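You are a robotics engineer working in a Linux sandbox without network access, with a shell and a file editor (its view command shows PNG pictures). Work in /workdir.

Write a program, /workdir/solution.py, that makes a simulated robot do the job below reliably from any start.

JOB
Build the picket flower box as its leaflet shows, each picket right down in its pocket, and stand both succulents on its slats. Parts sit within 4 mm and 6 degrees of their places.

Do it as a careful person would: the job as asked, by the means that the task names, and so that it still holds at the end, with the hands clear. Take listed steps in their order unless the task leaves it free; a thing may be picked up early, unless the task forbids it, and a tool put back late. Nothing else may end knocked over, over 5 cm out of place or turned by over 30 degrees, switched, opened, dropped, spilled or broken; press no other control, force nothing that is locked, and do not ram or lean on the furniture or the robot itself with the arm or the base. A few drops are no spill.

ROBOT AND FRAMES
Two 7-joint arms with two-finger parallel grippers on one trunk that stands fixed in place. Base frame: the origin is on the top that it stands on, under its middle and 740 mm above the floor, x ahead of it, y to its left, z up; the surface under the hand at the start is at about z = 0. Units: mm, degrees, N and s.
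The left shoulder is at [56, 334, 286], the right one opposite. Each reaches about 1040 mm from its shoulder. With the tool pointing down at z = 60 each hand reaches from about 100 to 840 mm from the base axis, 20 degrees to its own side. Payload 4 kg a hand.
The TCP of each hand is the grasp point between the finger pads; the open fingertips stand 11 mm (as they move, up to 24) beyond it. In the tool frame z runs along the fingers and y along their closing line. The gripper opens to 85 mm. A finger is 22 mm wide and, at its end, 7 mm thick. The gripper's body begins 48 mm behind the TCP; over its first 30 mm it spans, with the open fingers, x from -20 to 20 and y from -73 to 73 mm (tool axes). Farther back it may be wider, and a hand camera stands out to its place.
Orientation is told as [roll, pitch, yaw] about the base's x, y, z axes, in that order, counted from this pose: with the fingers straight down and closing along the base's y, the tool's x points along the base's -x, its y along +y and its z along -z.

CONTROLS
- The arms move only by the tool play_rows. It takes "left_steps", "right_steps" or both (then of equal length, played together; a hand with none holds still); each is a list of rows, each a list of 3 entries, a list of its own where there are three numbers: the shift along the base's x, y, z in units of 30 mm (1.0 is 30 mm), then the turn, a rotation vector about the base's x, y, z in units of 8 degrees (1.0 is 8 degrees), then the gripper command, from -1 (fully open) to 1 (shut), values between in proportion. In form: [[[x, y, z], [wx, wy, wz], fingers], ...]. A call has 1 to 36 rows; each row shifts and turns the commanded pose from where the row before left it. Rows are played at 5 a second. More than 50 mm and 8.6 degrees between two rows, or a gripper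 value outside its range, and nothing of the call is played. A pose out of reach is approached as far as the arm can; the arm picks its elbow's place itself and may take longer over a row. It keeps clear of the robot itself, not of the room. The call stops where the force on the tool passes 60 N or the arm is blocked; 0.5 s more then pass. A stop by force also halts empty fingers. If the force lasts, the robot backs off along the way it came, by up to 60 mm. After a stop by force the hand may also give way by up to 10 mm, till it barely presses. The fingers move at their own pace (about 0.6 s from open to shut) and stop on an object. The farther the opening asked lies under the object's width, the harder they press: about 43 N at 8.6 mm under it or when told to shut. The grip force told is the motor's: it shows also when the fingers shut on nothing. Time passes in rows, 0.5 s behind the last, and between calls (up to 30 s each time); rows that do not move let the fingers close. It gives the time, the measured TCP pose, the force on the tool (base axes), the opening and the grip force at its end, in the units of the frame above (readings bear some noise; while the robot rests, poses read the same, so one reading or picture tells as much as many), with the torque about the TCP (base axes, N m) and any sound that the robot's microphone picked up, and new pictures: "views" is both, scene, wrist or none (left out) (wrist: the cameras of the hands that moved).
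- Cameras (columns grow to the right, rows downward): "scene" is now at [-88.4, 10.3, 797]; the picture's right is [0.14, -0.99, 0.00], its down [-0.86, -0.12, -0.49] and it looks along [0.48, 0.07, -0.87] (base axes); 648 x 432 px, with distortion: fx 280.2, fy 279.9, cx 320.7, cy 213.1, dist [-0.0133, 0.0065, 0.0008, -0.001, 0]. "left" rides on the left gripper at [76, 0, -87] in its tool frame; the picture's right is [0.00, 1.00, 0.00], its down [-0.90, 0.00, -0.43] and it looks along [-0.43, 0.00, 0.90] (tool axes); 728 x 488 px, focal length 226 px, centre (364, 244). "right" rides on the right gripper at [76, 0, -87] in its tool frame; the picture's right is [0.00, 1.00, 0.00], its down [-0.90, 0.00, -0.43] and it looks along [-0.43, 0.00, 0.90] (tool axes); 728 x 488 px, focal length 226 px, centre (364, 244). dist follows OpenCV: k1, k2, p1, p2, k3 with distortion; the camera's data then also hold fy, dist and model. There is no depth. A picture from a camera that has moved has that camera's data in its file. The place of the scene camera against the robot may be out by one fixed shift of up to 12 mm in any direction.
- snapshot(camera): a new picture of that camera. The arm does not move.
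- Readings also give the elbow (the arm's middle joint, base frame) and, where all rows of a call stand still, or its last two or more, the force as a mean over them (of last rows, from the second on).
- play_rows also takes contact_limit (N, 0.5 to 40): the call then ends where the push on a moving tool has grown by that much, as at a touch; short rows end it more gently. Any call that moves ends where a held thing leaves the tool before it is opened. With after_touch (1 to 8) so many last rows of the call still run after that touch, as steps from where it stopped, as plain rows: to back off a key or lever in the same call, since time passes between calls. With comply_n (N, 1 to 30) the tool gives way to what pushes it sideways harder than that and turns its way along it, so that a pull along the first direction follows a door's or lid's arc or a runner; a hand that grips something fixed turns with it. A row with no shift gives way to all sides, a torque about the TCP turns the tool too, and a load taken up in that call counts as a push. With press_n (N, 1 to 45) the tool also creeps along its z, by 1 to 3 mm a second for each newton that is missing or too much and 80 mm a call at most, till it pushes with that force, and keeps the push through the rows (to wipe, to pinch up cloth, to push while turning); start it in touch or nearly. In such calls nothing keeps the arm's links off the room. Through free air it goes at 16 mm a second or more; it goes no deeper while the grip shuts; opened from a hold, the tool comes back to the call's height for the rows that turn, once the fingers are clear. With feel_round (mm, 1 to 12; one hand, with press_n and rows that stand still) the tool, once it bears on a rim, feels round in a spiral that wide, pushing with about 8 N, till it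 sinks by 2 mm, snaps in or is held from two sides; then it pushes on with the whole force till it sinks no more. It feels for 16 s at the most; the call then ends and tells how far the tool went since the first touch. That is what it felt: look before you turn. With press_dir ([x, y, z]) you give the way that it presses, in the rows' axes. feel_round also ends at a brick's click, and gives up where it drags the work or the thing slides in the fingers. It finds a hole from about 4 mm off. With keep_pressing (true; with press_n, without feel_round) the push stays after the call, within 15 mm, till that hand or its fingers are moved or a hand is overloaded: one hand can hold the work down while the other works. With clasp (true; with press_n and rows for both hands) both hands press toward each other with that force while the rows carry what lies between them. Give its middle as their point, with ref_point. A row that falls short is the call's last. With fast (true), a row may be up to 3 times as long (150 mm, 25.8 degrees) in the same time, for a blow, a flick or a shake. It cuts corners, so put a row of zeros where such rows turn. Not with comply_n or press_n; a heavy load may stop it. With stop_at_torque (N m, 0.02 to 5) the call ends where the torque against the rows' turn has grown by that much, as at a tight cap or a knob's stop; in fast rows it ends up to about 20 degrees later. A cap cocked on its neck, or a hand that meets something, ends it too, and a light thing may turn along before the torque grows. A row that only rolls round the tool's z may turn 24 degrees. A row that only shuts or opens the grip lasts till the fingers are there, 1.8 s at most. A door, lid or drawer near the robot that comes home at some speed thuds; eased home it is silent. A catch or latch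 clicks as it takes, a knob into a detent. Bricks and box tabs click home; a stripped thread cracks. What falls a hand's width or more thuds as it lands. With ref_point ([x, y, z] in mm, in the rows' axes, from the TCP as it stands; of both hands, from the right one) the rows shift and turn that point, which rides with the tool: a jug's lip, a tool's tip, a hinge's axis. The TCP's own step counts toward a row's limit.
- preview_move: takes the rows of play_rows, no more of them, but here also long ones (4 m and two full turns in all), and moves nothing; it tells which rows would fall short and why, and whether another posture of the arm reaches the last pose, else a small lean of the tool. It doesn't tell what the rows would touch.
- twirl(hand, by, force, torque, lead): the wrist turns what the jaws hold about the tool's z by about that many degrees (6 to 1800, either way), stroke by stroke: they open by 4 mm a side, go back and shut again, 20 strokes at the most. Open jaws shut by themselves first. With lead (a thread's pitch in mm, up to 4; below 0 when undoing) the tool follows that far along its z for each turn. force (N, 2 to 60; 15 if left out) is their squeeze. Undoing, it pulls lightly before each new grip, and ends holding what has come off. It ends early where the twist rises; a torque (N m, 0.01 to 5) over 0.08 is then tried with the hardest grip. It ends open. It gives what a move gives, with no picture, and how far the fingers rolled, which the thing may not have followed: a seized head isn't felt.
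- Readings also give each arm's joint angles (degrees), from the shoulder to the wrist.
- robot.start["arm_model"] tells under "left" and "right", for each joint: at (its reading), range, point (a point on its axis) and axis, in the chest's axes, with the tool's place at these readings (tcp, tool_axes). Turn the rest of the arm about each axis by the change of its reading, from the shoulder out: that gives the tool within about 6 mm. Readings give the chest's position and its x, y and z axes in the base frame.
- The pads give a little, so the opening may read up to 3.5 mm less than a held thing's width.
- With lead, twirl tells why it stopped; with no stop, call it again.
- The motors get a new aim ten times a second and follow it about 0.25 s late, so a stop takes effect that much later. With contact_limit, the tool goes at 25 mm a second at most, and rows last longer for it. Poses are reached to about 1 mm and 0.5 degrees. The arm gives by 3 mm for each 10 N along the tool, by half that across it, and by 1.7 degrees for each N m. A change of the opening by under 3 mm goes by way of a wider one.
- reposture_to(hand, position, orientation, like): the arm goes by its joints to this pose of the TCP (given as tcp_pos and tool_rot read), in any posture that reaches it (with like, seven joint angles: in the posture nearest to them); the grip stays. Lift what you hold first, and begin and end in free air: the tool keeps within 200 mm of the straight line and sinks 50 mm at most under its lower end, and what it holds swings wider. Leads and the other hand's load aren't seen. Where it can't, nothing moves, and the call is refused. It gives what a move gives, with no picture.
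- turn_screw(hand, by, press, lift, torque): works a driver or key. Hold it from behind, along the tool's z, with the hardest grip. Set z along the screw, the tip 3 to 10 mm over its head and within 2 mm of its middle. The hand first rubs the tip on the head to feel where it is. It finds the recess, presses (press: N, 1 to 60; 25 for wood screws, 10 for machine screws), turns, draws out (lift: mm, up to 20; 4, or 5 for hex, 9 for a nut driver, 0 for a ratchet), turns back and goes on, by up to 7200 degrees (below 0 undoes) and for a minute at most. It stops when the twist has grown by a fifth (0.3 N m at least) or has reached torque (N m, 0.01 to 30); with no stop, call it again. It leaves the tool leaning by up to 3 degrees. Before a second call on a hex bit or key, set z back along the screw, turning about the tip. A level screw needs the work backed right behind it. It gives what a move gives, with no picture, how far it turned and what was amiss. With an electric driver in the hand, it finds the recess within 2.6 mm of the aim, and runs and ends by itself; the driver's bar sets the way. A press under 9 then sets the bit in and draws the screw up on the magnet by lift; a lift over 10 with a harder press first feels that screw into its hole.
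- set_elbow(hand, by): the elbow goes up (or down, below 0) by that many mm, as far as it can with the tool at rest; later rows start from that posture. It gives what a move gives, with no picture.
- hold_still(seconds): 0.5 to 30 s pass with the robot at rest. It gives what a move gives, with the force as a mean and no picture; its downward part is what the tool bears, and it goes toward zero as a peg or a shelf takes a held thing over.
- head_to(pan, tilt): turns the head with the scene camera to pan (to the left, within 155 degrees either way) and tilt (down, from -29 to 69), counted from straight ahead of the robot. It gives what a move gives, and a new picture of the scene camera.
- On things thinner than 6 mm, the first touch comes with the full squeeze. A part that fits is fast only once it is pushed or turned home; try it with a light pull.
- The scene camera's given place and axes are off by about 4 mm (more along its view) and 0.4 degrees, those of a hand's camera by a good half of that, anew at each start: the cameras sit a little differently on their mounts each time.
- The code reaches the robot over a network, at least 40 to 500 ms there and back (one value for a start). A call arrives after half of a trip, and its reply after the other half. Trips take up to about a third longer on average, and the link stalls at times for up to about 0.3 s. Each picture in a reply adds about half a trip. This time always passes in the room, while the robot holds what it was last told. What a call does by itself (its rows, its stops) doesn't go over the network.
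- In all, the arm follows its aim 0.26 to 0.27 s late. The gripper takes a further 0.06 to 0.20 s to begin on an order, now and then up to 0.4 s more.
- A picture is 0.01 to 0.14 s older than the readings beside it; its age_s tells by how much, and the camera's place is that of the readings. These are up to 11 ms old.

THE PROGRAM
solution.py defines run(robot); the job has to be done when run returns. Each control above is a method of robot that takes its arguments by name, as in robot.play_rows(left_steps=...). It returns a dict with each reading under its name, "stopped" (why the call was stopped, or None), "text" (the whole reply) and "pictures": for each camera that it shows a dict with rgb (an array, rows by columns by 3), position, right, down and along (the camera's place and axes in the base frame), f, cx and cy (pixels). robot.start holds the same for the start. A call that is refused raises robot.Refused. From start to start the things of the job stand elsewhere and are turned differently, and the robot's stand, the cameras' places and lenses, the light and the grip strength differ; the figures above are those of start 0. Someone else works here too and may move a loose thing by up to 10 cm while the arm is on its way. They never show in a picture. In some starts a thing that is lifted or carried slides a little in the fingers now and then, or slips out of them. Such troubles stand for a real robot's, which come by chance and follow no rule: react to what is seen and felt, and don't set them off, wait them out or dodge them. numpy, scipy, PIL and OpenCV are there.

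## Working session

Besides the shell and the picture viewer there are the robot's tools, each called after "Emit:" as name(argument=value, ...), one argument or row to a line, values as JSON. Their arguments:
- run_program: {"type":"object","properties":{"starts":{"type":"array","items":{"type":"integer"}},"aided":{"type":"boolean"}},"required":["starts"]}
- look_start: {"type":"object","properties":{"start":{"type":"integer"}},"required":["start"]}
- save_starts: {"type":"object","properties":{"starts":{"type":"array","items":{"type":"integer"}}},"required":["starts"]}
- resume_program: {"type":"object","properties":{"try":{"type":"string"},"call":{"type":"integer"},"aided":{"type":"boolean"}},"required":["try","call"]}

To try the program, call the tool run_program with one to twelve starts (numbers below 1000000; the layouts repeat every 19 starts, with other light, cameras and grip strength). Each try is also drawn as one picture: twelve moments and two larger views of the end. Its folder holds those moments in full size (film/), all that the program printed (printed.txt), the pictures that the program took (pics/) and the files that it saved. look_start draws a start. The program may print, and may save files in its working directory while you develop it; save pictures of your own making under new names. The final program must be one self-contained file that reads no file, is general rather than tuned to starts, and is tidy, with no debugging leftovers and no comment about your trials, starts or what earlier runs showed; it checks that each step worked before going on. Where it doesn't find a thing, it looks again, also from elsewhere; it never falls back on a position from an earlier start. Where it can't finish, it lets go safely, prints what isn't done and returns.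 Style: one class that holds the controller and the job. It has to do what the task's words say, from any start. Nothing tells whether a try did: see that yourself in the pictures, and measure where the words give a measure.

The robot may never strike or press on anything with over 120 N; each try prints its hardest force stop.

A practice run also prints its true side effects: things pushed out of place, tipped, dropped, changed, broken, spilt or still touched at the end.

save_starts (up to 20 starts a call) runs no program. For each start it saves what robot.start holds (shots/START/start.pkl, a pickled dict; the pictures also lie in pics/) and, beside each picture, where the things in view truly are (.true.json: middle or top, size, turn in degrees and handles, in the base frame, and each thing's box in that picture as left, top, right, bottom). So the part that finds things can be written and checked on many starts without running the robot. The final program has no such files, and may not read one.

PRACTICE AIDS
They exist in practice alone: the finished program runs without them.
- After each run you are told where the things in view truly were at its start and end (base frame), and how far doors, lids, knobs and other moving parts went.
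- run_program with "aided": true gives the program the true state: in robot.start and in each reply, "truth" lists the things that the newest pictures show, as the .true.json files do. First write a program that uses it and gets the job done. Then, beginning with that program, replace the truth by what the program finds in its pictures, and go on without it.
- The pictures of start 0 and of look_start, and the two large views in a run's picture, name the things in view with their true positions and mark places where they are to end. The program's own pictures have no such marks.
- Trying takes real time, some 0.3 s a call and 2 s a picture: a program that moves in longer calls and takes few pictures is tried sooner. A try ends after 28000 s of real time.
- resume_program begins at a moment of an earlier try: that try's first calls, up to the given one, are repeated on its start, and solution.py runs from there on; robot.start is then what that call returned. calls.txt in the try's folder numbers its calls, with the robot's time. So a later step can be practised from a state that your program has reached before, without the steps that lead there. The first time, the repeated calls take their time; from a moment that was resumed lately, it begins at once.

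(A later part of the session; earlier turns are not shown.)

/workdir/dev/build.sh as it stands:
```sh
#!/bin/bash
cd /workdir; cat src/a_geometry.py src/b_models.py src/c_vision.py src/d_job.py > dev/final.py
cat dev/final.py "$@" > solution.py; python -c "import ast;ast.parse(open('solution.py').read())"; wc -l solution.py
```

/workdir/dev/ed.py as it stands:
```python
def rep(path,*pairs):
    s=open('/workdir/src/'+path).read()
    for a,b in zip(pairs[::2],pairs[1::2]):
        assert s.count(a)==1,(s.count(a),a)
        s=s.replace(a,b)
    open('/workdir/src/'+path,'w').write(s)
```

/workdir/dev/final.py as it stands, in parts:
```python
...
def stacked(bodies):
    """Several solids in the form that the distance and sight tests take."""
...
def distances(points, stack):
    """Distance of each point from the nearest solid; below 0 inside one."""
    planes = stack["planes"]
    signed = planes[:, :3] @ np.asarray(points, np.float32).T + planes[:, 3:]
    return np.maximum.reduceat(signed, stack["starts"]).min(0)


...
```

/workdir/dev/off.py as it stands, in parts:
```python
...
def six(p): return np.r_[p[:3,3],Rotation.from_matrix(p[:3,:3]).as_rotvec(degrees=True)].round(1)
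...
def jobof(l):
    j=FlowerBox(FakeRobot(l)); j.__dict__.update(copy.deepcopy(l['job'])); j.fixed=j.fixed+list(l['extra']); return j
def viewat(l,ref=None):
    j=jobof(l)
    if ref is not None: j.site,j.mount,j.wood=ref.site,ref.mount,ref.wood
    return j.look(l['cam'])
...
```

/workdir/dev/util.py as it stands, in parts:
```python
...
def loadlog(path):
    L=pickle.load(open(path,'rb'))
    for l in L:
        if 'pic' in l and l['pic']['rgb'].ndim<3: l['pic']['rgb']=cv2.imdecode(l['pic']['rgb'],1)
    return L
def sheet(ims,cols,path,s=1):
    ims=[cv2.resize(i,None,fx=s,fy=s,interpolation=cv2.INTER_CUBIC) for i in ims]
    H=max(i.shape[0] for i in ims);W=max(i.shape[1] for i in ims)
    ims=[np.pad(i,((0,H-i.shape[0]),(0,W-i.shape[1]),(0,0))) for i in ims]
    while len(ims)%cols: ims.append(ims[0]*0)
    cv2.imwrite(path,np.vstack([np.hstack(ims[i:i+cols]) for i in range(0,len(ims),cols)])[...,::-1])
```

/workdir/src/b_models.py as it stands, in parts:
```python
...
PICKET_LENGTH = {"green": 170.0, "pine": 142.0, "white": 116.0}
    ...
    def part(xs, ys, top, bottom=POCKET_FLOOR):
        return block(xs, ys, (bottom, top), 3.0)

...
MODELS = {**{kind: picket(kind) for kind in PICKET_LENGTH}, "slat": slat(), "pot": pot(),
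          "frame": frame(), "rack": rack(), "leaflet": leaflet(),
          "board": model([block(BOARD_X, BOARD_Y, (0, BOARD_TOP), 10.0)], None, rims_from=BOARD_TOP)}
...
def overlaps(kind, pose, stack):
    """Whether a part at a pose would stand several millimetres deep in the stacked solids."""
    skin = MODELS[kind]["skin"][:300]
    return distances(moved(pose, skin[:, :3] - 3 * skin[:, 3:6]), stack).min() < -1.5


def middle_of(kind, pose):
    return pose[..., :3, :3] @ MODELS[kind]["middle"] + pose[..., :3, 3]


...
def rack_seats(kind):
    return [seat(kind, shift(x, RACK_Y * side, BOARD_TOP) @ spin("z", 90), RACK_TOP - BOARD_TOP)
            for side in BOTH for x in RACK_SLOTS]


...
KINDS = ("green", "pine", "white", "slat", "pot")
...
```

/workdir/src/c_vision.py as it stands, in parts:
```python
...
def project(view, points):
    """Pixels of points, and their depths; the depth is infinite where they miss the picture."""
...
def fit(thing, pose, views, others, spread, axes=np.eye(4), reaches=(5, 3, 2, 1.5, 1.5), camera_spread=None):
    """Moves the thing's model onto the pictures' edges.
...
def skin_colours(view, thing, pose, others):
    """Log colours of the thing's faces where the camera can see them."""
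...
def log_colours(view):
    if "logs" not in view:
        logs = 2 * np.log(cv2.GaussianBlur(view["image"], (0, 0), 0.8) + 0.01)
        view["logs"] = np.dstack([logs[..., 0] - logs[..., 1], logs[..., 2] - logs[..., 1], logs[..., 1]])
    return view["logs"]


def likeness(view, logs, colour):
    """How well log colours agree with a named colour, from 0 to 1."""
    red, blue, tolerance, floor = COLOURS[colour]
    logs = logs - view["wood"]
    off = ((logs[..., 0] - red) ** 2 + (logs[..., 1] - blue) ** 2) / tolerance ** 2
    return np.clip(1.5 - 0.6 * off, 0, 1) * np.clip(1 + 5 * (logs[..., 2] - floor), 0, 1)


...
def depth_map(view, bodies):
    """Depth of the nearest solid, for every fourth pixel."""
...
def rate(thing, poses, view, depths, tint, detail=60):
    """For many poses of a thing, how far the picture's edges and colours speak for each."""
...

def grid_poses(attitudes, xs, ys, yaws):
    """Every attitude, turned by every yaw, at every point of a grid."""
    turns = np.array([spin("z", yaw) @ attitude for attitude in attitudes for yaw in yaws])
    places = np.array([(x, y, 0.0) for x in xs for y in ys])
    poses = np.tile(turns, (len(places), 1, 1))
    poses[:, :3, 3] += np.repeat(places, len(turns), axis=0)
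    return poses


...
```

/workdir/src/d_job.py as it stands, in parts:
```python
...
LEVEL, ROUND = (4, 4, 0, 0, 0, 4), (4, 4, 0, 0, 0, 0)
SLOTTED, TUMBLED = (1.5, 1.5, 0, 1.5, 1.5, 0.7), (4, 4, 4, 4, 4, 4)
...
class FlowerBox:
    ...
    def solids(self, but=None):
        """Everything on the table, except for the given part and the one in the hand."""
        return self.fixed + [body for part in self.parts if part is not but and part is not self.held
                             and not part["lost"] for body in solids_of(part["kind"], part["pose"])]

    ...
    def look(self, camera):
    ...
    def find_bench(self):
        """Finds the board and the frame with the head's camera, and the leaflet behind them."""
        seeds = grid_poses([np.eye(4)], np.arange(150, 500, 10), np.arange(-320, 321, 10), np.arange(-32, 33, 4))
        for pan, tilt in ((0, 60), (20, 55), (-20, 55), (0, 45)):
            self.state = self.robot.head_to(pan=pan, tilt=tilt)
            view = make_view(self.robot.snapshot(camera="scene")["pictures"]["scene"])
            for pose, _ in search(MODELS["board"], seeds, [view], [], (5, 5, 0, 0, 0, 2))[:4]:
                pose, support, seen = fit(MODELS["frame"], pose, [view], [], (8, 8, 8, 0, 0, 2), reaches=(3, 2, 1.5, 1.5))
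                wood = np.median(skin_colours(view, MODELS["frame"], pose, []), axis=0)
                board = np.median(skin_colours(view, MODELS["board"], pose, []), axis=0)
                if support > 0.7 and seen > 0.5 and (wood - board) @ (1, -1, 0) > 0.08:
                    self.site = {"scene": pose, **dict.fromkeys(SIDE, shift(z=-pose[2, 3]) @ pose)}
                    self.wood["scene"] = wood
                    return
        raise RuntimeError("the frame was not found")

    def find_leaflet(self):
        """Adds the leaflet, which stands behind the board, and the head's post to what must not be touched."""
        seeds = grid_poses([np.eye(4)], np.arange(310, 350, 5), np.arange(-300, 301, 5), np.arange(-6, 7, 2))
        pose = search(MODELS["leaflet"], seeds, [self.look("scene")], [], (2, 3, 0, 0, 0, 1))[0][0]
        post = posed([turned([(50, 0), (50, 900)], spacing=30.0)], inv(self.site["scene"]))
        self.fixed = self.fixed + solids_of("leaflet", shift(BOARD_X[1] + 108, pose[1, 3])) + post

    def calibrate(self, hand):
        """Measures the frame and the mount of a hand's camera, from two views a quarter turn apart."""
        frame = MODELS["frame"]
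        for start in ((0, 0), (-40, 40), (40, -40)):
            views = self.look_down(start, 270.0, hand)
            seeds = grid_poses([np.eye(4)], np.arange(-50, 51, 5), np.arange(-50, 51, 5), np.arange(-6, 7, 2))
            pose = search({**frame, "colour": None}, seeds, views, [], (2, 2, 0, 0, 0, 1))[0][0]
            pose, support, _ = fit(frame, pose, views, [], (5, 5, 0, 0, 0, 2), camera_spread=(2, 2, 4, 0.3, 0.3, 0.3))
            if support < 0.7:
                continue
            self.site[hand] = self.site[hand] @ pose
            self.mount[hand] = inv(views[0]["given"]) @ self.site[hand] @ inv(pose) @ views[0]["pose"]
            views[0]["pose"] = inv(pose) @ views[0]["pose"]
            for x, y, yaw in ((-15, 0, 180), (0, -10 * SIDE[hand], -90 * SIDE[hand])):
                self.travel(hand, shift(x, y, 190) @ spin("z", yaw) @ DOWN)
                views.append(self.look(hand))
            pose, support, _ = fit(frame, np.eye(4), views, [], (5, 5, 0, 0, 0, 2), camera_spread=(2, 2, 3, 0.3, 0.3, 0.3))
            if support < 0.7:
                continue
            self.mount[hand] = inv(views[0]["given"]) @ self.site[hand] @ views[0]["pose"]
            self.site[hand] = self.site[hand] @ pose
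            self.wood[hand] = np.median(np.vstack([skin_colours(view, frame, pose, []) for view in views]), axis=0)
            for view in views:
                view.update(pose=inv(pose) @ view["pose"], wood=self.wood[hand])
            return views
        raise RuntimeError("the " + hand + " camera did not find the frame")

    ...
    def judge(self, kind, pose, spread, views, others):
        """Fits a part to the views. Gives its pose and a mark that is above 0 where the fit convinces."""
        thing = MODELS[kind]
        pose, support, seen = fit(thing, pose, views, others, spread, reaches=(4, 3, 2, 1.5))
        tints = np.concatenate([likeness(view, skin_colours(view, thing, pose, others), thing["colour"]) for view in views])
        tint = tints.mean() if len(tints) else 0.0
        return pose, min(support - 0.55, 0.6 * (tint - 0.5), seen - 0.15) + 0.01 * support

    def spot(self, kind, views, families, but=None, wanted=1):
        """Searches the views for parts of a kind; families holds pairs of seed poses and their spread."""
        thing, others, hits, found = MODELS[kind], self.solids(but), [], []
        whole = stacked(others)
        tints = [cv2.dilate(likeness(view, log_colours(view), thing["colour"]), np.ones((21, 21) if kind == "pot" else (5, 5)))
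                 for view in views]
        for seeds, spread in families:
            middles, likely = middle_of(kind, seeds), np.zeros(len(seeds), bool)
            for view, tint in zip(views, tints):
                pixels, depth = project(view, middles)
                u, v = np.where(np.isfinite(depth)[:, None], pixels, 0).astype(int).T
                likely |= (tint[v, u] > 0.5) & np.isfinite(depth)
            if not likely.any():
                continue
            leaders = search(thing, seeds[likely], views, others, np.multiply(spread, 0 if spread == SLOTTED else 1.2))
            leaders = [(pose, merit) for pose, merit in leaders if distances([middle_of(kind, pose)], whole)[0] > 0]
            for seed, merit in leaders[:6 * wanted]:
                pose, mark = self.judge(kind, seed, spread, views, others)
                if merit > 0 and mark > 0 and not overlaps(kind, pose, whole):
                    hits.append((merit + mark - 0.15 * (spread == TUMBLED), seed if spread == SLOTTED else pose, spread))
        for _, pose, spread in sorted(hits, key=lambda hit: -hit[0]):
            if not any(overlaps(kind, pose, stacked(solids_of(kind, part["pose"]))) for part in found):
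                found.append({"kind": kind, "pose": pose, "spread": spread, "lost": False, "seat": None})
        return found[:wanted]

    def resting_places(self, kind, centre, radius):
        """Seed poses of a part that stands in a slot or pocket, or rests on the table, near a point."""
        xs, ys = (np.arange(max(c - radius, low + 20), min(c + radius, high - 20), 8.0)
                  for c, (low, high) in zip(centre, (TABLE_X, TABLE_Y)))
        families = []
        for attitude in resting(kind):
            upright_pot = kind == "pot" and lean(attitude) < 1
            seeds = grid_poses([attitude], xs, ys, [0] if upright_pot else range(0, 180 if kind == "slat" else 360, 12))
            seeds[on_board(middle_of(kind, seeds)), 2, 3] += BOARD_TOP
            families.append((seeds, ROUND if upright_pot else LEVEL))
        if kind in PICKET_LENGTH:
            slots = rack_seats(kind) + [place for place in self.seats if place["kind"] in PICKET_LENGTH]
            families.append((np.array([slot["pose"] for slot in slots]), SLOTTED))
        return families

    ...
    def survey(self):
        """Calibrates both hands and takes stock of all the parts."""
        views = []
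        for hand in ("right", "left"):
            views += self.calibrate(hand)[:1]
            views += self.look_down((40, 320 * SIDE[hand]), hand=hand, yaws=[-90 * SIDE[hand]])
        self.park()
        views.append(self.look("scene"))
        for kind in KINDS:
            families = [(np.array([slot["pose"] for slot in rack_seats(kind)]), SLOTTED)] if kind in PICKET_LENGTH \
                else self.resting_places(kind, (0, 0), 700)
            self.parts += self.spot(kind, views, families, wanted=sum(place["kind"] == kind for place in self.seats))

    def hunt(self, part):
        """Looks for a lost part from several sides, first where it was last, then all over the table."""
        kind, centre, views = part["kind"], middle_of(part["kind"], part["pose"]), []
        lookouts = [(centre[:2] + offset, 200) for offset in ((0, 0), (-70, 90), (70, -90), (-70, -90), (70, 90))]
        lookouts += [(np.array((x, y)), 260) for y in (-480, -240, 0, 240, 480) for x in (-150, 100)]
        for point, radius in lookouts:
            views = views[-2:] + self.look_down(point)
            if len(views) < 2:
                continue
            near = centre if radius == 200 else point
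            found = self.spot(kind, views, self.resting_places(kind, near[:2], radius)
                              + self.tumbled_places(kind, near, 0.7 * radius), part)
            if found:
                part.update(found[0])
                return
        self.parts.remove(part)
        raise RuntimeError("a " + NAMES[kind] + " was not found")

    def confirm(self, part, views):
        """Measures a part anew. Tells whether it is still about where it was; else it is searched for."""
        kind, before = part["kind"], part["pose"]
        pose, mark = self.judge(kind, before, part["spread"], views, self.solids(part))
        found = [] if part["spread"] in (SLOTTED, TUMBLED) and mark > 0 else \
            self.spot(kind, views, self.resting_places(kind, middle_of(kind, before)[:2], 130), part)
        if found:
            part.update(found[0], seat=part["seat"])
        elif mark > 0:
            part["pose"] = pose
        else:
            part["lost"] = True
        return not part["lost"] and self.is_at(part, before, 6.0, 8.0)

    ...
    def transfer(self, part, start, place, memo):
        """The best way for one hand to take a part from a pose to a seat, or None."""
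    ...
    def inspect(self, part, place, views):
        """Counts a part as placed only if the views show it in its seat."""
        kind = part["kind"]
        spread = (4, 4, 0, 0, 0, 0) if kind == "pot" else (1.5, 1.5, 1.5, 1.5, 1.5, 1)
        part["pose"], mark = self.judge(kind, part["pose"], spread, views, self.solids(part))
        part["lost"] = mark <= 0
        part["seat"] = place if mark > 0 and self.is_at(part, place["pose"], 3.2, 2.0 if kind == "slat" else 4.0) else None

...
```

```bash
cd /workdir; python - <<'EOF'
exec(open('/workdir/dev/off.py').read())
L=loadlog('/workdir/runs/006_start0/log.pkl')
j=jobof(L[9]); V=[viewat(L[i],j) for i in (1,4,5,8,9)]
for kind in KINDS[:3]:
    j.parts+=j.spot(kind, V, [(np.array([slot["pose"] for slot in rack_seats(kind)]), SLOTTED)], wanted=sum(place["kind"] == kind for place in j.seats))
kind='slat';thing=MODELS[kind];others=j.solids()
import cProfile,pstats
pr=cProfile.Profile();pr.enable()
_s=search
def search(*a):
    r=_s(*a);print('seeds',len(a[1]))
    for p,m in r[:12]:
        pose,sup,seen=fit(thing,p,V,others,LEVEL,reaches=(4,3,2,1.5))
        t=np.concatenate([likeness(v,skin_colours(v,thing,pose,others),thing['colour']) for v in V])
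        print(six(p),'%.2f'%m,six(pose),'sup %.2f seen %.2f tint %.2f'%(sup,seen,t.mean()))
    return r
j.spot(kind,V,j.resting_places(kind,(0,0),700),wanted=2)
pr.disable();pstats.Stats(pr).sort_stats('cumtime').print_stats(12)
ims=[]
for v in V[3:]:
    ims.append(np.dstack([(likeness(v,log_colours(v),'slat')*255).astype(np.uint8)]*3)); print(v['wood'])
v=V[3];lc=log_colours(v)-v['wood'];print(np.round(lc[122,330:440:20],2).tolist(),np.round(lc[167,330:440:20],2).tolist())
sheet(ims,2,'/workdir/pics/a.png')
EOF
```

```text
seeds 61800
[ 18.9 346.4  12.    0.    0.    0.5] 0.39 [ 14.6 345.1  12.    0.    0.    0.1] sup 0.84 seen 1.80 tint 0.90
[ 18.8 346.9  12.    0.    0.    0.9] 0.38 [ 14.6 345.1  12.    0.    0.    0.1] sup 0.84 seen 1.80 tint 0.90
[ 14.5 347.7  12.    0.    0.    0.7] 0.38 [ 14.5 345.2  12.    0.    0.    0.1] sup 0.84 seen 1.80 tint 0.90
[ 13.6 346.7  12.    0.    0.    0.7] 0.38 [ 14.5 345.1  12.    0.    0.    0.1] sup 0.84 seen 1.80 tint 0.90
[ 20.3 344.9  12.    0.    0.    0.2] 0.36 [ 14.6 345.   12.    0.    0.    0.1] sup 0.84 seen 1.80 tint 0.89
[ 20.6 344.9  12.    0.    0.    2.1] 0.36 [ 14.6 345.   12.    0.    0.    0.1] sup 0.84 seen 1.80 tint 0.89
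[ 12.5 345.   12.    0.    0.   -0.4] 0.36 [ 14.5 345.   12.    0.    0.    0.1] sup 0.84 seen 1.80 tint 0.89
[ 10.  345.   12.    0.    0.    1.1] 0.36 [ 14.5 345.1  12.    0.    0.    0.1] sup 0.84 seen 1.80 tint 0.89
[ 30.8 347.3  12.    0.    0.    0.3] 0.35 [ 32.1 345.1  12.    0.    0.    0.1] sup 0.79 seen 1.91 tint 0.89
[ 30.1 347.1  12.    0.    0.    0.5] 0.35 [ 25.8 345.1  12.    0.    0.    0.1] sup 0.78 seen 1.87 tint 0.89
[ -1.1 347.2  12.    0.    0.    2.3] 0.34 [ -2.2 345.   12.    0.    0.    0. ] sup 0.81 seen 1.70 tint 0.89
[ -1.2 346.5  12.    0.    0.    2.7] 0.34 [ -2.2 345.   12.    0.    0.    0. ] sup 0.81 seen 1.70 tint 0.89
seeds 61155
[ 13.4 345.9  26.   90.    0.4   0.4] 0.32 [ 12.1 345.3  26.   90.    0.3   0.3] sup 0.65 seen 1.78 tint 0.96
[ 17.1 344.7  26.   90.    0.    0. ] 0.32 [ 12.2 345.3  26.   90.    0.3   0.3] sup 0.65 seen 1.78 tint 0.96
[ 19. 344.  26.  90.   0.   0.] 0.31 [ 12.2 345.4  26.   90.    0.2   0.2] sup 0.65 seen 1.78 tint 0.96
[ 11. 344.  26.  90.   0.   0.] 0.31 [ 12.  345.3  26.   90.    0.2   0.2] sup 0.66 seen 1.78 tint 0.96
[ 17.8 332.   26.    0.2 127.2 127.2] 0.30 [  12.3  331.4   26.     0.4 -127.1 -127.1] sup 0.65 seen 1.78 tint 0.96
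[ 10.4 333.4  26.    0.7 127.  127. ] 0.29 [ 11.8 331.6  26.    0.1 127.2 127.2] sup 0.62 seen 1.78 tint 0.96
[  0.1 345.5  26.   90.   -1.   -1. ] 0.29 [  3.2 345.3  26.   90.    0.2   0.2] sup 0.66 seen 1.74 tint 0.96
[ 17.4 294.5  26.   90.   -1.4  -1.4] 0.28 [ 18.9 295.1  26.   90.   -2.   -2. ] sup 0.68 seen 1.62 tint 0.96
[ 17.3 289.3  26.   89.9  -5.   -5. ] 0.28 [ 16.1 288.4  26.   89.9  -4.8  -4.8] sup 0.66 seen 1.54 tint 0.94
[ -0.4 331.1  26.    0.3 127.1 127.1] 0.28 [   3.3  331.3   26.     0.2 -127.2 -127.2] sup 0.65 seen 1.74 tint 0.96
[ 17.5 352.3  26.   90.    3.2   3.2] 0.27 [ 13.2 350.7  26.   90.    3.4   3.4] sup 0.65 seen 1.84 tint 1.00
[ 19. 296.  26.  90.   0.   0.] 0.27 [ 19.2 297.1  26.   90.   -1.   -1. ] sup 0.66 seen 1.63 tint 0.93
         1767551 function calls (1767263 primitive calls) in 15.560 seconds

   Ordered by: cumulative time
   List reduced from 282 to 12 due to restriction <12>

   ncalls  tottime  percall  cumtime  percall filename:lineno(function)
        1    0.027    0.027   15.478   15.478 d_job:280(spot)
        2    0.001    0.000   13.204    6.602 <stdin>:10(search)
        2    0.006    0.003   11.157    5.578 c_vision:193(search)
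       10    0.013    0.001   10.699    1.070 c_vision:199(leaders)
       52    0.001    0.000   10.518    0.202 {built-in method builtins.sum}
      312    0.022    0.000   10.517    0.034 c_vision:200(<genexpr>)
      260    1.010    0.004   10.495    0.040 c_vision:164(rate)
     1040    2.356    0.002    9.197    0.009 c_vision:168(sample)
     3018    3.236    0.001    6.992    0.002 c_vision:23(project)
     3130    2.906    0.001    3.556    0.001 a_geometry:156(first_hit)
       48    0.050    0.001    3.399    0.071 c_vision:74(fit)
   265682    3.324    0.000    3.324    0.000 {method 'reduce' of 'numpy.ufunc' objects}


[ 0.2 -0.3 -0.8]
[ 0.2 -0.3 -1. ]
[[-0.05999999865889549, 0.07000000029802322, 0.46000000834465027], [-0.07000000029802322, 0.09000000357627869, 0.4099999964237213], [-0.05999999865889549, 0.05999999865889549, 0.3499999940395355], [-0.03999999910593033, 0.05000000074505806, 0.4099999964237213], [-0.03999999910593033, 0.019999999552965164, 0.30000001192092896], [-0.029999999329447746, 0.019999999552965164, 0.36000001430511475]] [[-0.029999999329447746, 0.03999999910593033, 0.36000001430511475], [-0.07000000029802322, 0.07999999821186066, 0.4099999964237213], [-0.05999999865889549, 0.05999999865889549, 0.4000000059604645], [-0.07999999821186066, 0.09000000357627869, 0.4000000059604645], [-0.05999999865889549, 0.07999999821186066, 0.3799999952316284], [-0.05999999865889549, 0.07999999821186066, 0.36000001430511475]]
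```

View /workdir/pics/a.png

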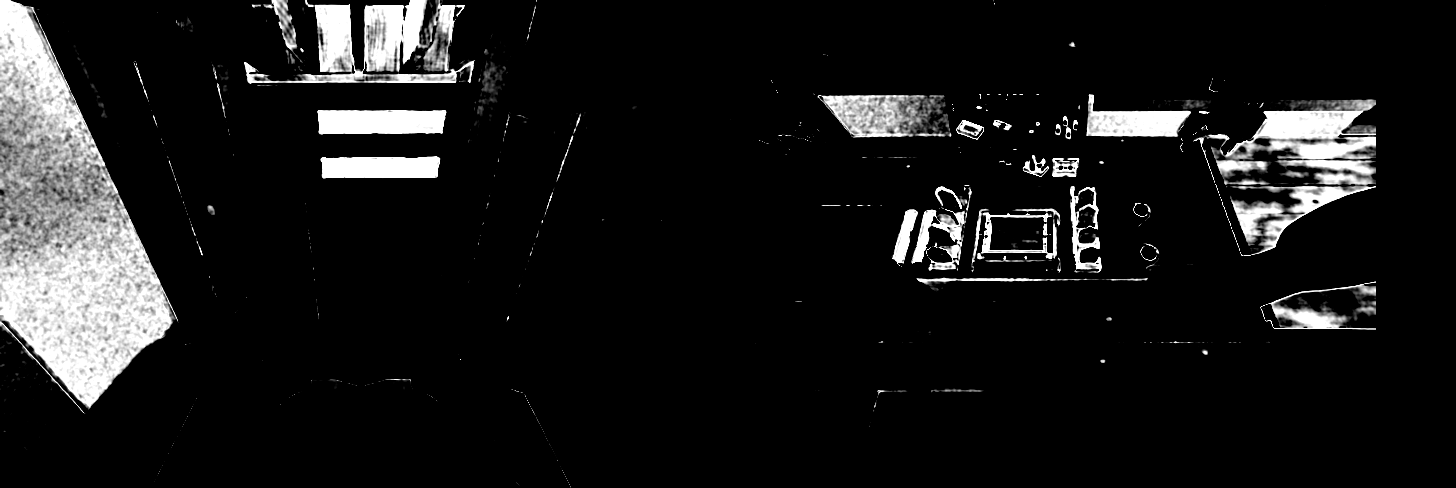

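```bash
cd /workdir; python - <<'EOF'
exec(open('/workdir/dev/ed.py').read())
s=open('src/c_vision.py').read()
a=s.index('def search(');b=s.index('def grid_poses')
s=s[:a]+'''def evidence(thing, views, others):
    """For each view: the view, the depths of known solids, and the likeness to the thing's colour."""
    return [(view, depth_map(view, others), thing["colour"] and likeness(view, log_colours(view), thing["colour"]))
            for view in views]


def merit_of(thing, poses, maps, detail):
    return np.concatenate([np.mean([rate(thing, batch, *layers, detail) for layers in maps], axis=0)
                           for batch in np.array_split(poses, len(poses) // 3000 + 1)])


def tinted(points, maps, blur):
    """Which points have the wanted colour near them in most of the views that show them."""
    votes = np.zeros(len(points))
    for view, depths, tint in maps:
        pixels, depth = project(view, points)
        u, v = np.where(np.isfinite(depth)[:, None], pixels, 0).astype(int).T
        near = cv2.dilate(cv2.blur(tint, (3, 3)), np.ones((blur, blur)))[v, u] > 0.5
        votes += np.where(near, 1.0, -0.9) * (np.isfinite(depth) & (depth < depths[v // 4, u // 4] + 8))
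    return votes > 0


def search(thing, seeds, maps, spread):
    """The best distinct poses near the seeds, by random steps that shrink; spread is in base axes."""
    chance = np.random.default_rng(1)

    def leaders(poses, detail, keep):
        order = np.argsort(-merit_of(thing, poses, maps, detail))
        cells = np.c_[(poses[:, :3, :3] @ thing["middle"] + poses[:, :3, 3]) // 15,
                      np.round(1.5 * poses[:, :3, 2]), np.round(2 * np.abs(poses[:, :3, 0]) * (thing["colour"] != "clay"))]
        return poses[order[np.sort(np.unique(cells[order], axis=0, return_index=True)[1])[:keep]]]

    poses = leaders(seeds, 30, 150)
    for size, keep in ((1.0, 80), (0.6, 40), (0.35, 20), (0.2, 8)):
        tries = np.repeat(poses, 30, axis=0)
        steps = chance.normal(size=(len(tries), 6)) * spread * size
        steps[::30] = 0
        middles = tries[:, :3, :3] @ thing["middle"] + tries[:, :3, 3]
        tries[:, :3, :3] = Rotation.from_rotvec(steps[:, 3:], degrees=True).as_matrix() @ tries[:, :3, :3]
        tries[:, :3, 3] = middles + steps[:, :3] - tries[:, :3, :3] @ thing["middle"]
        poses = leaders(tries, 90, keep)
    return poses


def locate(thing, seeds, views, spread):
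    """The best poses of a large thing, by its edges alone."""
    plain = {**thing, "colour": None}
    return search(plain, seeds, evidence(plain, views, []), spread)


'''+s[b:]
open('src/c_vision.py','w').write(s)
s=open('src/d_job.py').read()
a=s.index('    def spot(');b=s.index('    def resting_places')
s=s[:a]+'''    def spot(self, kind, views, families, but=None):
        """The likeliest new part of a kind in the views, or None; families holds seed poses with their spread."""
        thing, others, hits = MODELS[kind], self.solids(but), []
        whole, maps = stacked(others), evidence(thing, views, others)
        for seeds, spread in families:
            seeds = seeds[tinted(middle_of(kind, seeds), maps, 41 if kind == "pot" else 5)]
            seeds = seeds[distances(middle_of(kind, seeds), whole) > 3]
            if len(seeds) and spread != SLOTTED:
                seeds = search(thing, seeds, maps, np.multiply(spread, 1.2))
            for seed in seeds:
                pose, mark, support = self.judge(kind, seed, spread, views, others)
                merit = merit_of(thing, pose[None], maps, 400)[0] if mark > 0 else 0
                if merit > 0 and not overlaps(kind, pose, whole):
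                    hits.append((merit + support - 0.15 * (spread == TUMBLED),
                                 {"kind": kind, "pose": seed if spread == SLOTTED else pose, "spread": spread,
                                  "lost": False, "seat": None}))
        return max(hits, key=lambda hit: hit[0])[1] if hits else None

'''+s[b:]
open('src/d_job.py','w').write(s)
rep('d_job.py','''for pose, _ in search(MODELS["board"], seeds, [view], [], (5, 5, 0, 0, 0, 2))[:4]:''','''for pose in locate(MODELS["board"], seeds, [view], (5, 5, 0, 0, 0, 2))[:4]:''',
'''search(MODELS["leaflet"], seeds, [self.look("scene")], [], (2, 3, 0, 0, 0, 1))[0][0]''','''locate(MODELS["leaflet"], seeds, [self.look("scene")], (2, 3, 0, 0, 0, 1))[0]''',
'''search({**frame, "colour": None}, seeds, views, [], (2, 2, 0, 0, 0, 1))[0][0]''','''locate(frame, seeds, views, (2, 2, 0, 0, 0, 1))[0]''',
'''        """Fits a part to the views. Gives its pose and a mark that is above 0 where the fit convinces."""''',
'''        """Fits a part to the views. Gives its pose, a mark above 0 where the fit convinces, and its edges' support."""''',
'''seen - 0.15) + 0.01 * support''','''seen - 0.2), support''',
'''        for kind in KINDS:
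            families = [(np.array([slot["pose"] for slot in rack_seats(kind)]), SLOTTED)] if kind in PICKET_LENGTH \\
                else self.resting_places(kind, (0, 0), 700)
            self.parts += self.spot(kind, views, families, wanted=sum(place["kind"] == kind for place in self.seats))
''','''        for kind in sorted((place["kind"] for place in self.seats), key=KINDS.index):
            families = [(np.array([slot["pose"] for slot in rack_seats(kind)]), SLOTTED)] if kind in PICKET_LENGTH \\
                else self.resting_places(kind, (0, 0), 700)
            self.parts += filter(None, [self.spot(kind, views, families)])
''',
'''                part.update(found[0])
''','''                part.update(found)
''',
'''        pose, mark = self.judge(kind, before, part["spread"], views, self.solids(part))
        found = [] if''','''        pose, mark, _ = self.judge(kind, before, part["spread"], views, self.solids(part))
        found = None if''',
'''part.update(found[0], seat=part["seat"])''','''part.update(found, seat=part["seat"])''',
'''part["pose"], mark = self.judge(kind, part["pose"], spread''','''part["pose"], mark, _ = self.judge(kind, part["pose"], spread''')
EOF
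dev/build.sh dev/tail.py
python - <<'EOF'
exec(open('/workdir/dev/off.py').read())
L=loadlog('/workdir/runs/006_start0/log.pkl')
j=jobof(L[9]); V=[viewat(L[i],j) for i in (1,4,5,8,9)]
for kind in sorted((place["kind"] for place in j.seats), key=KINDS.index):
    t=time.time()
    families = [(np.array([slot["pose"] for slot in rack_seats(kind)]), SLOTTED)] if kind in PICKET_LENGTH else j.resting_places(kind, (0, 0), 700)
    f=j.spot(kind, V, families); j.parts+=[f]
    print(kind,six(f['pose']),round(time.time()-t,1))
for place in j.seats:
    t=time.time()
    loose=[p for p in j.parts if p['kind']==place['kind'] and not p['seat']]
    mv=[j.transfer(p,p['pose'],place,{}) for p in loose]
    m=min(filter(None,mv),key=lambda m:m['cost']);m['part'].update(pose=m['target'],seat=place)
    print(place['kind'],place['pose'][:2,3],[x and round(x['cost']) for x in mv],m['hand'],six(m['grip']),m['opening'],m['release'],round(time.time()-t,1))
EOF
```

```text
1541 solution.py
green [ 161. -205.   12.    0.    0.   90.] 0.7
green [161. 205.  12.   0.   0.  90.] 0.3
pine [  45. -205.   12.    0.    0.   90.] 0.5
pine [ 103. -205.   12.    0.    0.   90.] 0.5
pine [-13. 205.  12.   0.   0.  90.] 0.4
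pine [103. 205.  12.   0.   0.  90.] 0.3
white [-71. 205.  12.   0.   0.  90.] 0.5
white [ -13. -205.   12.    0.    0.   90.] 0.5
white [ -71. -205.   12.    0.    0.   90.] 0.4
white [ 45. 205.  12.   0.   0.  90.] 0.3
slat [ 14.5 345.1  12.    0.    0.    0.1] 6.0
slat [ 14.6 284.5  12.    0.    0.   -0. ] 5.5
pot [ -60.3 -371.3   12.     0.     0.     0. ] 13.7
pot [  76.9 -371.9   12.     0.     0.     0. ] 13.3
slat [23.  0.] [110, 144] left [  3.7   0.   28.1 179.   -0.  -18.8] 46.0 37.0 1.0
slat [-23.   0.] [149] left [ 43.7   0.   28.1 179.   -0.  -18.8] 37.0 37.0 0.1
green [68.8  0. ] [42, 35] left [  0.   0. 148. 180.   0.   0.] 30.0 30.0 0.2
green [-68.8   0. ] [41] right [  0.   0. 148. 180.   0.   0.] 30.0 30.0 0.1
pine [ 68.8 -58.6] [41, 42, 70, 37] left [  0.   0. 120. 180.   0.   0.] 30.0 30.0 0.3
pine [-68.8 -58.6] [38, 40, 68] right [  0.   0. 120. 180.   0.   0.] 30.0 30.0 0.2
pine [68.8 58.6] [40, 74] left [  0.   0. 120.   0. 180.   0.] 30.0 30.0 0.1
pine [-68.8  58.6] [72] right [  0.    0.  120.  179.    0.   18.8] 30.0 30.0 0.1
white [-29.3  98.3] [73, 52, 59, 75] right [  0.   0.  94. 180.   0.   0.] 30.0 30.0 0.3
white [29.3 98.3] [74, 50, 62] left [  0.   0.  94.   0. 180.   0.] 30.0 30.0 0.2
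white [-29.3 -98.3] [67, 52] left [  0.   0.  94.   0. 180.   0.] 30.0 30.0 0.1
white [ 29.3 -98.3] [68] right [  0.    0.   94.  179.    0.   18.8] 30.0 30.0 0.1
pot [ 0. 40.] [54, 56] left [  0.    0.   52.6 180.    0.    0. ] 74.2 74.2 0.8
pot [  0. -40.] [57] right [   0.     0.    52.6   90.  -155.9   -0. ] 74.2 74.2 0.4
```

Emit:
run_program(
  starts=[0,1,2,3],
  aided=true,
)

```text
start 0: the program ran to its end; ended at 1351 s after 783 calls; force stops 0; side effects: none; picture: runs/007_start0/film.png
truly, at the start (base frame, mm): pot slat middle [280.0, 445.0, 19.0], turned 0.0 degrees; potted succulent middle [205.0, -272.0, 48.0], turned 17.0 degrees; pot slat middle [280.0, 385.0, 19.0], turned 0.0 degrees; potted succulent middle [343.0, -273.0, 48.0], turned 2.0 degrees; tall green picket middle [426.0, 305.0, 97.0], turned -90.0 degrees; tall green picket middle [426.0, -105.0, 97.0], turned -90.0 degrees; bare pine picket middle [368.0, 305.0, 83.0], turned -90.0 degrees; bare pine picket middle [368.0, -105.0, 83.0], turned -90.0 degrees; bare pine picket middle [252.0, 305.0, 83.0], turned -90.0 degrees; bare pine picket middle [310.0, -105.0, 83.0], turned -90.0 degrees; short white picket middle [194.0, 305.0, 70.0], turned -90.0 degrees; short white picket middle [310.0, 305.0, 70.0], turned -90.0 degrees; short white picket middle [194.0, -105.0, 70.0], turned -90.0 degrees; short white picket middle [252.0, -105.0, 70.0], turned -90.0 degrees; flower box frame middle [265.0, 100.0, 43.0], turned -90.0 degrees; flower box leaflet middle [580.0, 100.0, 133.0], turned -90.0 degrees
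truly, at the end (base frame, mm): pot slat middle [423.0, 102.0, 19.0], turned -90.0 degrees; potted succulent middle [205.0, -272.0, 48.0], turned 17.0 degrees; pot slat middle [280.0, 385.0, 19.0], turned 0.0 degrees; potted succulent middle [343.0, -273.0, 48.0], turned 2.0 degrees; tall green picket middle [426.0, 305.0, 97.0], turned -90.0 degrees; tall green picket middle [426.0, -105.0, 97.0], turned -90.0 degrees; bare pine picket middle [368.0, 305.0, 83.0], turned -90.0 degrees; bare pine picket middle [368.0, -105.0, 83.0], turned -90.0 degrees; bare pine picket middle [252.0, 305.0, 83.0], turned -90.0 degrees; bare pine picket middle [310.0, -105.0, 83.0], turned -90.0 degrees; short white picket middle [194.0, 305.0, 70.0], turned -90.0 degrees; short white picket middle [310.0, 305.0, 70.0], turned -90.0 degrees; short white picket middle [194.0, -105.0, 70.0], turned -90.0 degrees; short white picket middle [252.0, -105.0, 70.0], turned -90.0 degrees; picket board middle [310.0, 100.0, 19.0], turned -90.0 degrees; flower box frame middle [265.0, 100.0, 43.0], turned -90.0 degrees
 done: the slat at x -23, y 0 of the frame
Not done: the green picket at x 69, y 0 of the frame
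Not done: the green picket at x -69, y 0 of the frame
Not done: the pine picket at x 69, y -59 of the frame
Not done: the pine picket at x -69, y -59 of the frame
Not done: the pine picket at x 69, y 59 of the frame
Not done: the pine picket at x -69, y 59 of the frame
Not done: the white picket at x -29, y 98 of the frame
Not done: the white picket at x 29, y 98 of the frame
Not done: the white picket at x -29, y -98 of the frame
Not done: the white picket at x 29, y -98 of the frame
Not done: the succulent at x 0, y 40 of the frame
Not done: the succulent at x 0, y -40 of the frame
44 put(left, seat(slat [23.  0. 66.]), [ 23.  -0.  66.  -0.  -0. -90.]) -> False
144 hunt(<slat [166.2  -0.2  11.7  -0.1   0.2  90.1] L LOST>) -> None <slat [165.3   0.1  12.    0.    0.   90.1] L> cpu5
158 put(left, seat(slat [23.  0. 66.]), [ 23.   0.  66.  -0.   0. -90.]) -> False
268 hunt(<slat [166.1   0.4  11.4   0.1  -0.1  90.2] L LOST>) -> None <slat [165.1  -3.7  12.    0.    0.   90.3] L> cpu5
285 put(left, seat(slat [23.  0. 66.]), [ 23.   0.  66.  -0.  -0. -90.]) -> False
384 hunt(<slat [164.9   0.5  11.4   0.2  -0.1  90.1] L LOST>) -> None <slat [164.3  -1.2  13.2   2.   -1.1 -90.1] T> cpu5
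457 inspect(<slat [ 23.   0.  66.  -0.   0. -90.] S>, seat(slat [23.  0. 66.]), [view73]) -> None <slat [ 23.   -0.5  66.3   0.5   0.5 -90.6] S LOST>
457 hunt(<slat [ 23.   -0.5  66.3   0.5   0.5 -90.6] S LOST>) -> None <slat [ 21.2   7.3  50.2  14.6  12.9 -93.8] T> cpu5
473 put(left, seat(slat [23.  0. 66.]), [ 23.   0.  66.  -0.   0. -90.]) -> False
587 hunt(<slat [167.7  -0.6  12.8  -0.1   0.3  90.3] T LOST>) -> None <slat [166.5   1.2  29.4 126.1 126.9   5.3] T> cpu5
593 detour(<slat [166.5   1.2  29.4 126.1 126.9   5.3] T>, seat(slat [23.  0. 66.])) -> None
593 drag(<slat [166.5   1.2  29.4 126.1 126.9   5.3] T>, seat(slat [23.  0. 66.])) -> None <slat [166.7   1.8  27.8 126.1 127.1   5.7] T>
601 detour(<slat [166.7   1.8  27.8 126.1 127.1   5.7] T>, seat(slat [23.  0. 66.])) -> None
601 drag(<slat [166.7   1.8  27.8 126.1 127.1   5.7] T>, seat(slat [23.  0. 66.])) -> None <slat [168.7   2.7  27.3 126.  127.    6.2] T>
609 detour(<slat [168.7   2.7  27.3 126.  127.    6.2] T>, seat(slat [23.  0. 66.])) -> None
609 drag(<slat [168.7   2.7  27.3 126.  127.    6.2] T>, seat(slat [23.  0. 66.])) -> None <slat [170.1   1.3  26.7 125.5 126.9   5.7] T>
calls 783 clock 1350.3 probes 83

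start 1: the program ran to its end; ended at 2817 s after 1390 calls; force stops 0; side effects: none; picture: runs/007_start1/film.png
truly, at the start (base frame, mm): pot slat middle [280.0, 245.0, 19.0], turned 0.0 degrees; potted succulent middle [179.0, -412.0, 48.0], turned -71.0 degrees; pot slat middle [280.0, 185.0, 19.0], turned 0.0 degrees; potted succulent middle [392.0, -430.0, 48.0], turned 34.0 degrees; tall green picket middle [426.0, 105.0, 97.0], turned -90.0 degrees; tall green picket middle [426.0, -305.0, 97.0], turned -90.0 degrees; bare pine picket middle [368.0, 105.0, 83.0], turned -90.0 degrees; bare pine picket middle [368.0, -305.0, 83.0], turned -90.0 degrees; bare pine picket middle [252.0, 105.0, 83.0], turned -90.0 degrees; bare pine picket middle [310.0, -305.0, 83.0], turned -90.0 degrees; short white picket middle [194.0, 105.0, 70.0], turned -90.0 degrees; short white picket middle [310.0, 105.0, 70.0], turned -90.0 degrees; short white picket middle [194.0, -305.0, 70.0], turned -90.0 degrees; short white picket middle [252.0, -305.0, 70.0], turned -90.0 degrees; flower box leaflet middle [594.0, -97.0, 133.0], turned -90.0 degrees; flower box frame middle [265.0, -100.0, 43.0], turned -90.0 degrees
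truly, at the end (base frame, mm): pot slat middle [243.0, -99.0, 73.0], turned -90.0 degrees; potted succulent middle [179.0, -412.0, 48.0], turned -71.0 degrees; pot slat middle [289.0, -100.0, 73.0], turned 90.0 degrees; potted succulent middle [392.0, -430.0, 48.0], turned 34.0 degrees; tall green picket middle [197.0, -99.0, 107.0], turned 90.0 degrees; tall green picket middle [334.0, -100.0, 107.0], turned -90.0 degrees; bare pine picket middle [197.0, -158.0, 93.0], turned 90.0 degrees; bare pine picket middle [336.0, -236.0, 81.0], turned -90.0 degrees; bare pine picket middle [378.0, 22.0, 34.0], turned -178.0 degrees; bare pine picket middle [197.0, -42.0, 93.0], turned 90.0 degrees; short white picket middle [236.0, -2.0, 80.0], turned -179.0 degrees; short white picket middle [294.0, -2.0, 80.0], turned -179.0 degrees; short white picket middle [194.0, -275.0, 63.0], turned -90.0 degrees; short white picket middle [236.0, -198.0, 80.0], turned 0.0 degrees
Stopped early: a white picket could not be put in its place
Not done: the white picket at x 29, y -98 of the frame
Not done: the succulent at x 0, y 40 of the frame
Not done: the succulent at x 0, y -40 of the frame
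532 travel RAISED no free way for the left hand
544 hunt(<white [ -14.3 -205.4   11.9   -0.     0.2   89.6] S LOST>) -> None <white [ -13. -205.   12.    0.    0.   90.] S> cpu9
563 travel RAISED no free way for the left hand
585 hunt(<white [ -12.9 -204.6   11.8    0.1   -0.1   90. ] S LOST>) -> None <white [ -13. -205.   12.    0.    0.   90.] S> cpu7
606 travel RAISED no free way for the left hand
620 hunt(<white [ -12.7 -204.8   11.6   -0.1    0.3   90. ] S LOST>) -> None <white [ -13.1 -205.8   12.    -0.    -0.   -90.5] L> cpu9
640 travel RAISED no free way for the left hand
654 hunt(<white [ -12.9 -205.    12.9   -0.1    0.1   90. ] S LOST>) -> None <white [ -13.  -205.5   12.    -0.    -0.   -91.2] L> cpu8
674 travel RAISED no free way for the left hand
685 hunt(<white [ -13.  -204.4   11.4   -0.3   -0.2  -90.1] L LOST>) -> None <white [ -13.1 -205.5   12.     0.     0.    90. ] L> cpu8
704 travel RAISED no free way for the left hand
721 hunt(<white [ -13.3 -204.7   11.7   -0.2   -0.3  -90.1] L LOST>) -> None <white [ -13.5 -206.    12.     0.     0.    89.5] L> cpu8
783 put(left, seat(white [ 29.3 -98.3  22. ]), [  29.3  -98.3   22.    -0.     0.  -180. ]) -> False
932 hunt(<white [ -70.6 -203.8    5.1    0.2   -0.5   89.7] S LOST>) -> None <white [ -71. -205.   12.    0.    0.   90.] S> cpu9
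951 put(left, seat(white [ 29.3 -98.3  22. ]), [  29.3  -98.3   22.    -0.     0.  -180. ]) -> False
1096 hunt(<white [ -71.8 -203.2   16.8    0.7   -0.4   89.9] S LOST>) -> None <white [ -71. -205.   12.    0.    0.   90.] S> cpu10
calls 1390 clock 2812.5 probes 101

start 2: the program ran to its end; ended at 1178 s after 541 calls; force stops 0; side effects: none; picture: runs/007_start2/film.png
truly, at the start (base frame, mm): pot slat middle [330.0, 245.0, 19.0], turned 0.0 degrees; potted succulent middle [258.0, -467.0, 48.0], turned 148.0 degrees; pot slat middle [314.0, 166.0, 19.0], turned -178.0 degrees; potted succulent middle [451.0, -401.0, 48.0], turned 167.0 degrees; tall green picket middle [476.0, 105.0, 97.0], turned -90.0 degrees; tall green picket middle [476.0, -305.0, 97.0], turned -90.0 degrees; bare pine picket middle [418.0, 105.0, 83.0], turned -90.0 degrees; bare pine picket middle [418.0, -305.0, 83.0], turned -90.0 degrees; bare pine picket middle [302.0, 105.0, 83.0], turned -90.0 degrees; bare pine picket middle [360.0, -305.0, 83.0], turned -90.0 degrees; short white picket middle [244.0, 105.0, 70.0], turned -90.0 degrees; short white picket middle [360.0, 105.0, 70.0], turned -90.0 degrees; short white picket middle [244.0, -305.0, 70.0], turned -90.0 degrees; short white picket middle [302.0, -305.0, 70.0], turned -90.0 degrees; flower box leaflet middle [641.0, -135.0, 133.0], turned -92.0 degrees; flower box frame middle [315.0, -100.0, 43.0], turned -90.0 degrees
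truly, at the end (base frame, mm): pot slat middle [338.0, -99.0, 73.0], turned 90.0 degrees; potted succulent middle [258.0, -467.0, 48.0], turned 148.0 degrees; pot slat middle [292.0, -99.0, 73.0], turned -90.0 degrees; potted succulent middle [451.0, -401.0, 48.0], turned 167.0 degrees; tall green picket middle [476.0, 105.0, 97.0], turned -90.0 degrees; tall green picket middle [480.0, -354.0, 78.0], turned -97.0 degrees; bare pine picket middle [418.0, 105.0, 83.0], turned -90.0 degrees; bare pine picket middle [418.0, -305.0, 83.0], turned -90.0 degrees; bare pine picket middle [302.0, 105.0, 83.0], turned -90.0 degrees; bare pine picket middle [360.0, -305.0, 83.0], turned -90.0 degrees; short white picket middle [244.0, 105.0, 70.0], turned -90.0 degrees; short white picket middle [360.0, 105.0, 70.0], turned -90.0 degrees; short white picket middle [244.0, -305.0, 70.0], turned -90.0 degrees; short white picket middle [302.0, -305.0, 70.0], turned -90.0 degrees; flower box leaflet middle [641.0, -135.0, 133.0], turned -92.0 degrees; picket board middle [360.0, -100.0, 19.0], turned -90.0 degrees
 0. 66.  0.  0. 90.])) -> False gap 46.4
41 pick(move(left <slat [ 23.8 345.   12.    0.    0.    0.1] L> cost 104 grip [   2.2   -0.    28.3 -179.     0.    18.8] open 46/37 to [23.  0. 66.  0.  0. 90.])) -> False gap 46.4
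68 detour(<slat [  -0.8  265.9   12.    -0.    -0.  -177.6] L>, seat(slat [-23.   0.  66.])) -> None
68 drag(<slat [  -0.8  265.9   12.    -0.    -0.  -177.6] L>, seat(slat [-23.   0.  66.])) -> None <slat [ -0.1 282.6  12.    0.    0.    2. ] L>
105 put(right, seat(green [68.8  0.  22. ]), [68.8 -0.  22.   0.   0.  90. ]) -> False
247 hunt(<green [ 161.7 -205.    15.1   -0.     0.    90.2] S LOST>) -> None <green [ 169.3 -260.    12.     0.     0.   -88.2] L> cpu4
253 pick(move(right <green [ 169.3 -260.    12.     0.     0.   -88.2] L> cost 34 grip [   0.   -0.  148. -180.   -0.    0.] open 30/30 to [68.8 -0.  22.  -0.  -0.  90. ])) -> False gap 30.9
256 pick(move(right <green [ 169.4 -290.5   12.     0.     0.   -87.2] L> cost 34 grip [   0.   -0.  148. -180.   -0.   -0.] open 30/30 to [68.8 -0.  22.   0.   0.  90. ])) -> False gap 30.9
259 pick(move(right <green [ 169.6 -283.8   12.     0.     0.    91.4] L> cost 34 grip [   0.   -0.  148. -180.   -0.   -0.] open 30/30 to [68.8 -0.  22.   0.  -0.  90. ])) -> False gap 30.9
262 pick(move(right <green [ 168.7 -266.2   12.     0.     0.   -89.1] L> cost 34 grip [   0.   -0.  148. -180.   -0.    0.] open 30/30 to [68.8  0.  22.  -0.  -0.  90. ])) -> False gap 30.9
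265 pick(move(right <green [ 168.7 -296.1   12.     0.     0.   -87. ] L> cost 34 grip [   0.   -0.  148. -180.   -0.   -0.] open 30/30 to [68.8  0.  22.  -0.  -0.  90. ])) -> False gap 30.9
268 pick(move(right <green [ 167.6 -284.1   12.     0.     0.    96.5] L> cost 34 grip [   0.   -0.  148. -180.   -0.   -0.] open 30/30 to [68.8  0.  22.  -0.  -0.  90. ])) -> False gap 30.9
271 pick(move(right <green [ 162.5 -209.    12.     0.     0.   -87.6] L> cost 34 grip [   0.   -0.  148. -180.   -0.   -0.] open 30/30 to [68.8  0.  22.   0.   0.  90. ])) -> False gap 30.9
274 pick(move(right <green [ 167.  -270.7   12.     0.     0.    94.2] L> cost 34 grip [   0.   -0.  148. -180.   -0.    0.] open 30/30 to [68.8 -0.  22.  -0.  -0.  90. ])) -> False gap 30.9
277 pick(move(right <green [ 163.1 -218.2   12.     0.     0.   -84.2] L> cost 34 grip [   0.   -0.  148. -180.   -0.    0.] open 30/30 to [68.8 -0.  22.   0.  -0.  90. ])) -> False gap 30.9
287 pick RAISED the fingers did not close on the part
calls 541 clock 1177.8 probes 45

start 3: the program ran to its end; ended at 1191 s after 571 calls; force stops 0; side effects: none; picture: runs/007_start3/film.png
truly, at the start (base frame, mm): pot slat middle [280.0, 345.0, 19.0], turned 0.0 degrees; potted succulent middle [207.0, -341.0, 48.0], turned -111.0 degrees; pot slat middle [280.0, 285.0, 19.0], turned 0.0 degrees; potted succulent middle [381.0, -308.0, 48.0], turned -95.0 degrees; tall green picket middle [426.0, 205.0, 97.0], turned -90.0 degrees; tall green picket middle [426.0, -205.0, 97.0], turned -90.0 degrees; bare pine picket middle [368.0, 205.0, 83.0], turned -90.0 degrees; bare pine picket middle [368.0, -205.0, 83.0], turned -90.0 degrees; bare pine picket middle [252.0, 205.0, 83.0], turned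 -90.0 degrees; bare pine picket middle [310.0, -205.0, 83.0], turned -90.0 degrees; short white picket middle [194.0, 205.0, 70.0], turned -90.0 degrees; short white picket middle [310.0, 205.0, 70.0], turned -90.0 degrees; short white picket middle [194.0, -205.0, 70.0], turned -90.0 degrees; short white picket middle [252.0, -205.0, 70.0], turned -90.0 degrees; flower box leaflet middle [591.0, -28.0, 133.0], turned -87.0 degrees; picket board middle [310.0, 0.0, 19.0], turned -90.0 degrees
truly, at the end (base frame, mm): pot slat middle [241.0, 1.0, 73.0], turned -90.0 degrees; potted succulent middle [207.0, -340.0, 48.0], turned -111.0 degrees; pot slat middle [288.0, 2.0, 73.0], turned 90.0 degrees; potted succulent middle [264.0, 41.0, 116.0], turned -125.0 degrees; tall green picket middle [333.0, 2.0, 107.0], turned -90.0 degrees; tall green picket middle [196.0, 2.0, 107.0], turned -90.0 degrees; bare pine picket middle [333.0, 60.0, 93.0], turned -90.0 degrees; bare pine picket middle [333.0, -54.0, 130.0], turned -90.0 degrees; bare pine picket middle [196.0, 60.0, 93.0], turned -90.0 degrees; bare pine picket middle [195.0, -130.0, 82.0], turned 90.0 degrees; short white picket middle [235.0, 99.0, 80.0], turned -180.0 degrees; short white picket middle [294.0, 100.0, 80.0], turned 180.0 degrees; short white picket middle [235.0, -96.0, 80.0], turned 0.0 degrees; short white picket middle [294.0, -96.0, 80.0], turned 0.0 degrees
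Stopped early: a succulent could not be put in its place
Not done: the succulent at x 0, y -40 of the frame
522 pick(move(left <pot [ -57.7 -340.    12.     0.     0.     0. ] R> cost 81 grip [-13.6  -0.   50.8 -63.5 153.3  -8.4] open 74/74 to [ -0. -40.  80.   0.   0. -15.])) -> False gap 74.6
528 hunt(<pot [ -57.7 -340.    12.     0.     0.     0. ] R LOST>) -> None <pot [ -56.8 -341.5   12.     0.     0.     0. ] R> cpu8
537 pick(move(left <pot [ -56.8 -341.5   12.     0.     0.     0. ] R> cost 81 grip [-13.6  -0.   50.8 -63.5 153.3  -8.4] open 74/74 to [ -0. -40.  80.   0.   0. -15.])) -> False gap 74.5
543 hunt(<pot [ -56.8 -341.5   12.     0.     0.     0. ] R LOST>) -> None <pot [ -57.1 -341.5   12.     0.     0.     0. ] R> cpu8
552 pick(move(left <pot [ -57.1 -341.5   12.     0.     0.     0. ] R> cost 81 grip [-13.6  -0.   50.8 -63.5 153.3  -8.4] open 74/74 to [ -0. -40.  80.   0.   0. -15.])) -> False gap 74.3
559 hunt(<pot [ -57.1 -341.5   12.     0.     0.     0. ] R LOST>) -> None <pot [ -60.9 -344.7   17.2   -5.2    1.6  -79.5] T> cpu7
570 travel RAISED no free way for the left hand
570 travel RAISED no free way for the left hand
570 travel RAISED no free way for the left hand
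570 travel RAISED no free way for the left hand
570 travel RAISED no free way for the left hand
570 travel RAISED no free way for the left hand
570 travel RAISED no free way for the left hand
570 travel RAISED no free way for the left hand
570 travel RAISED no free way for the left hand
570 fill RAISED a succulent could not be put in its place
calls 571 clock 1188.6 probes 28
```

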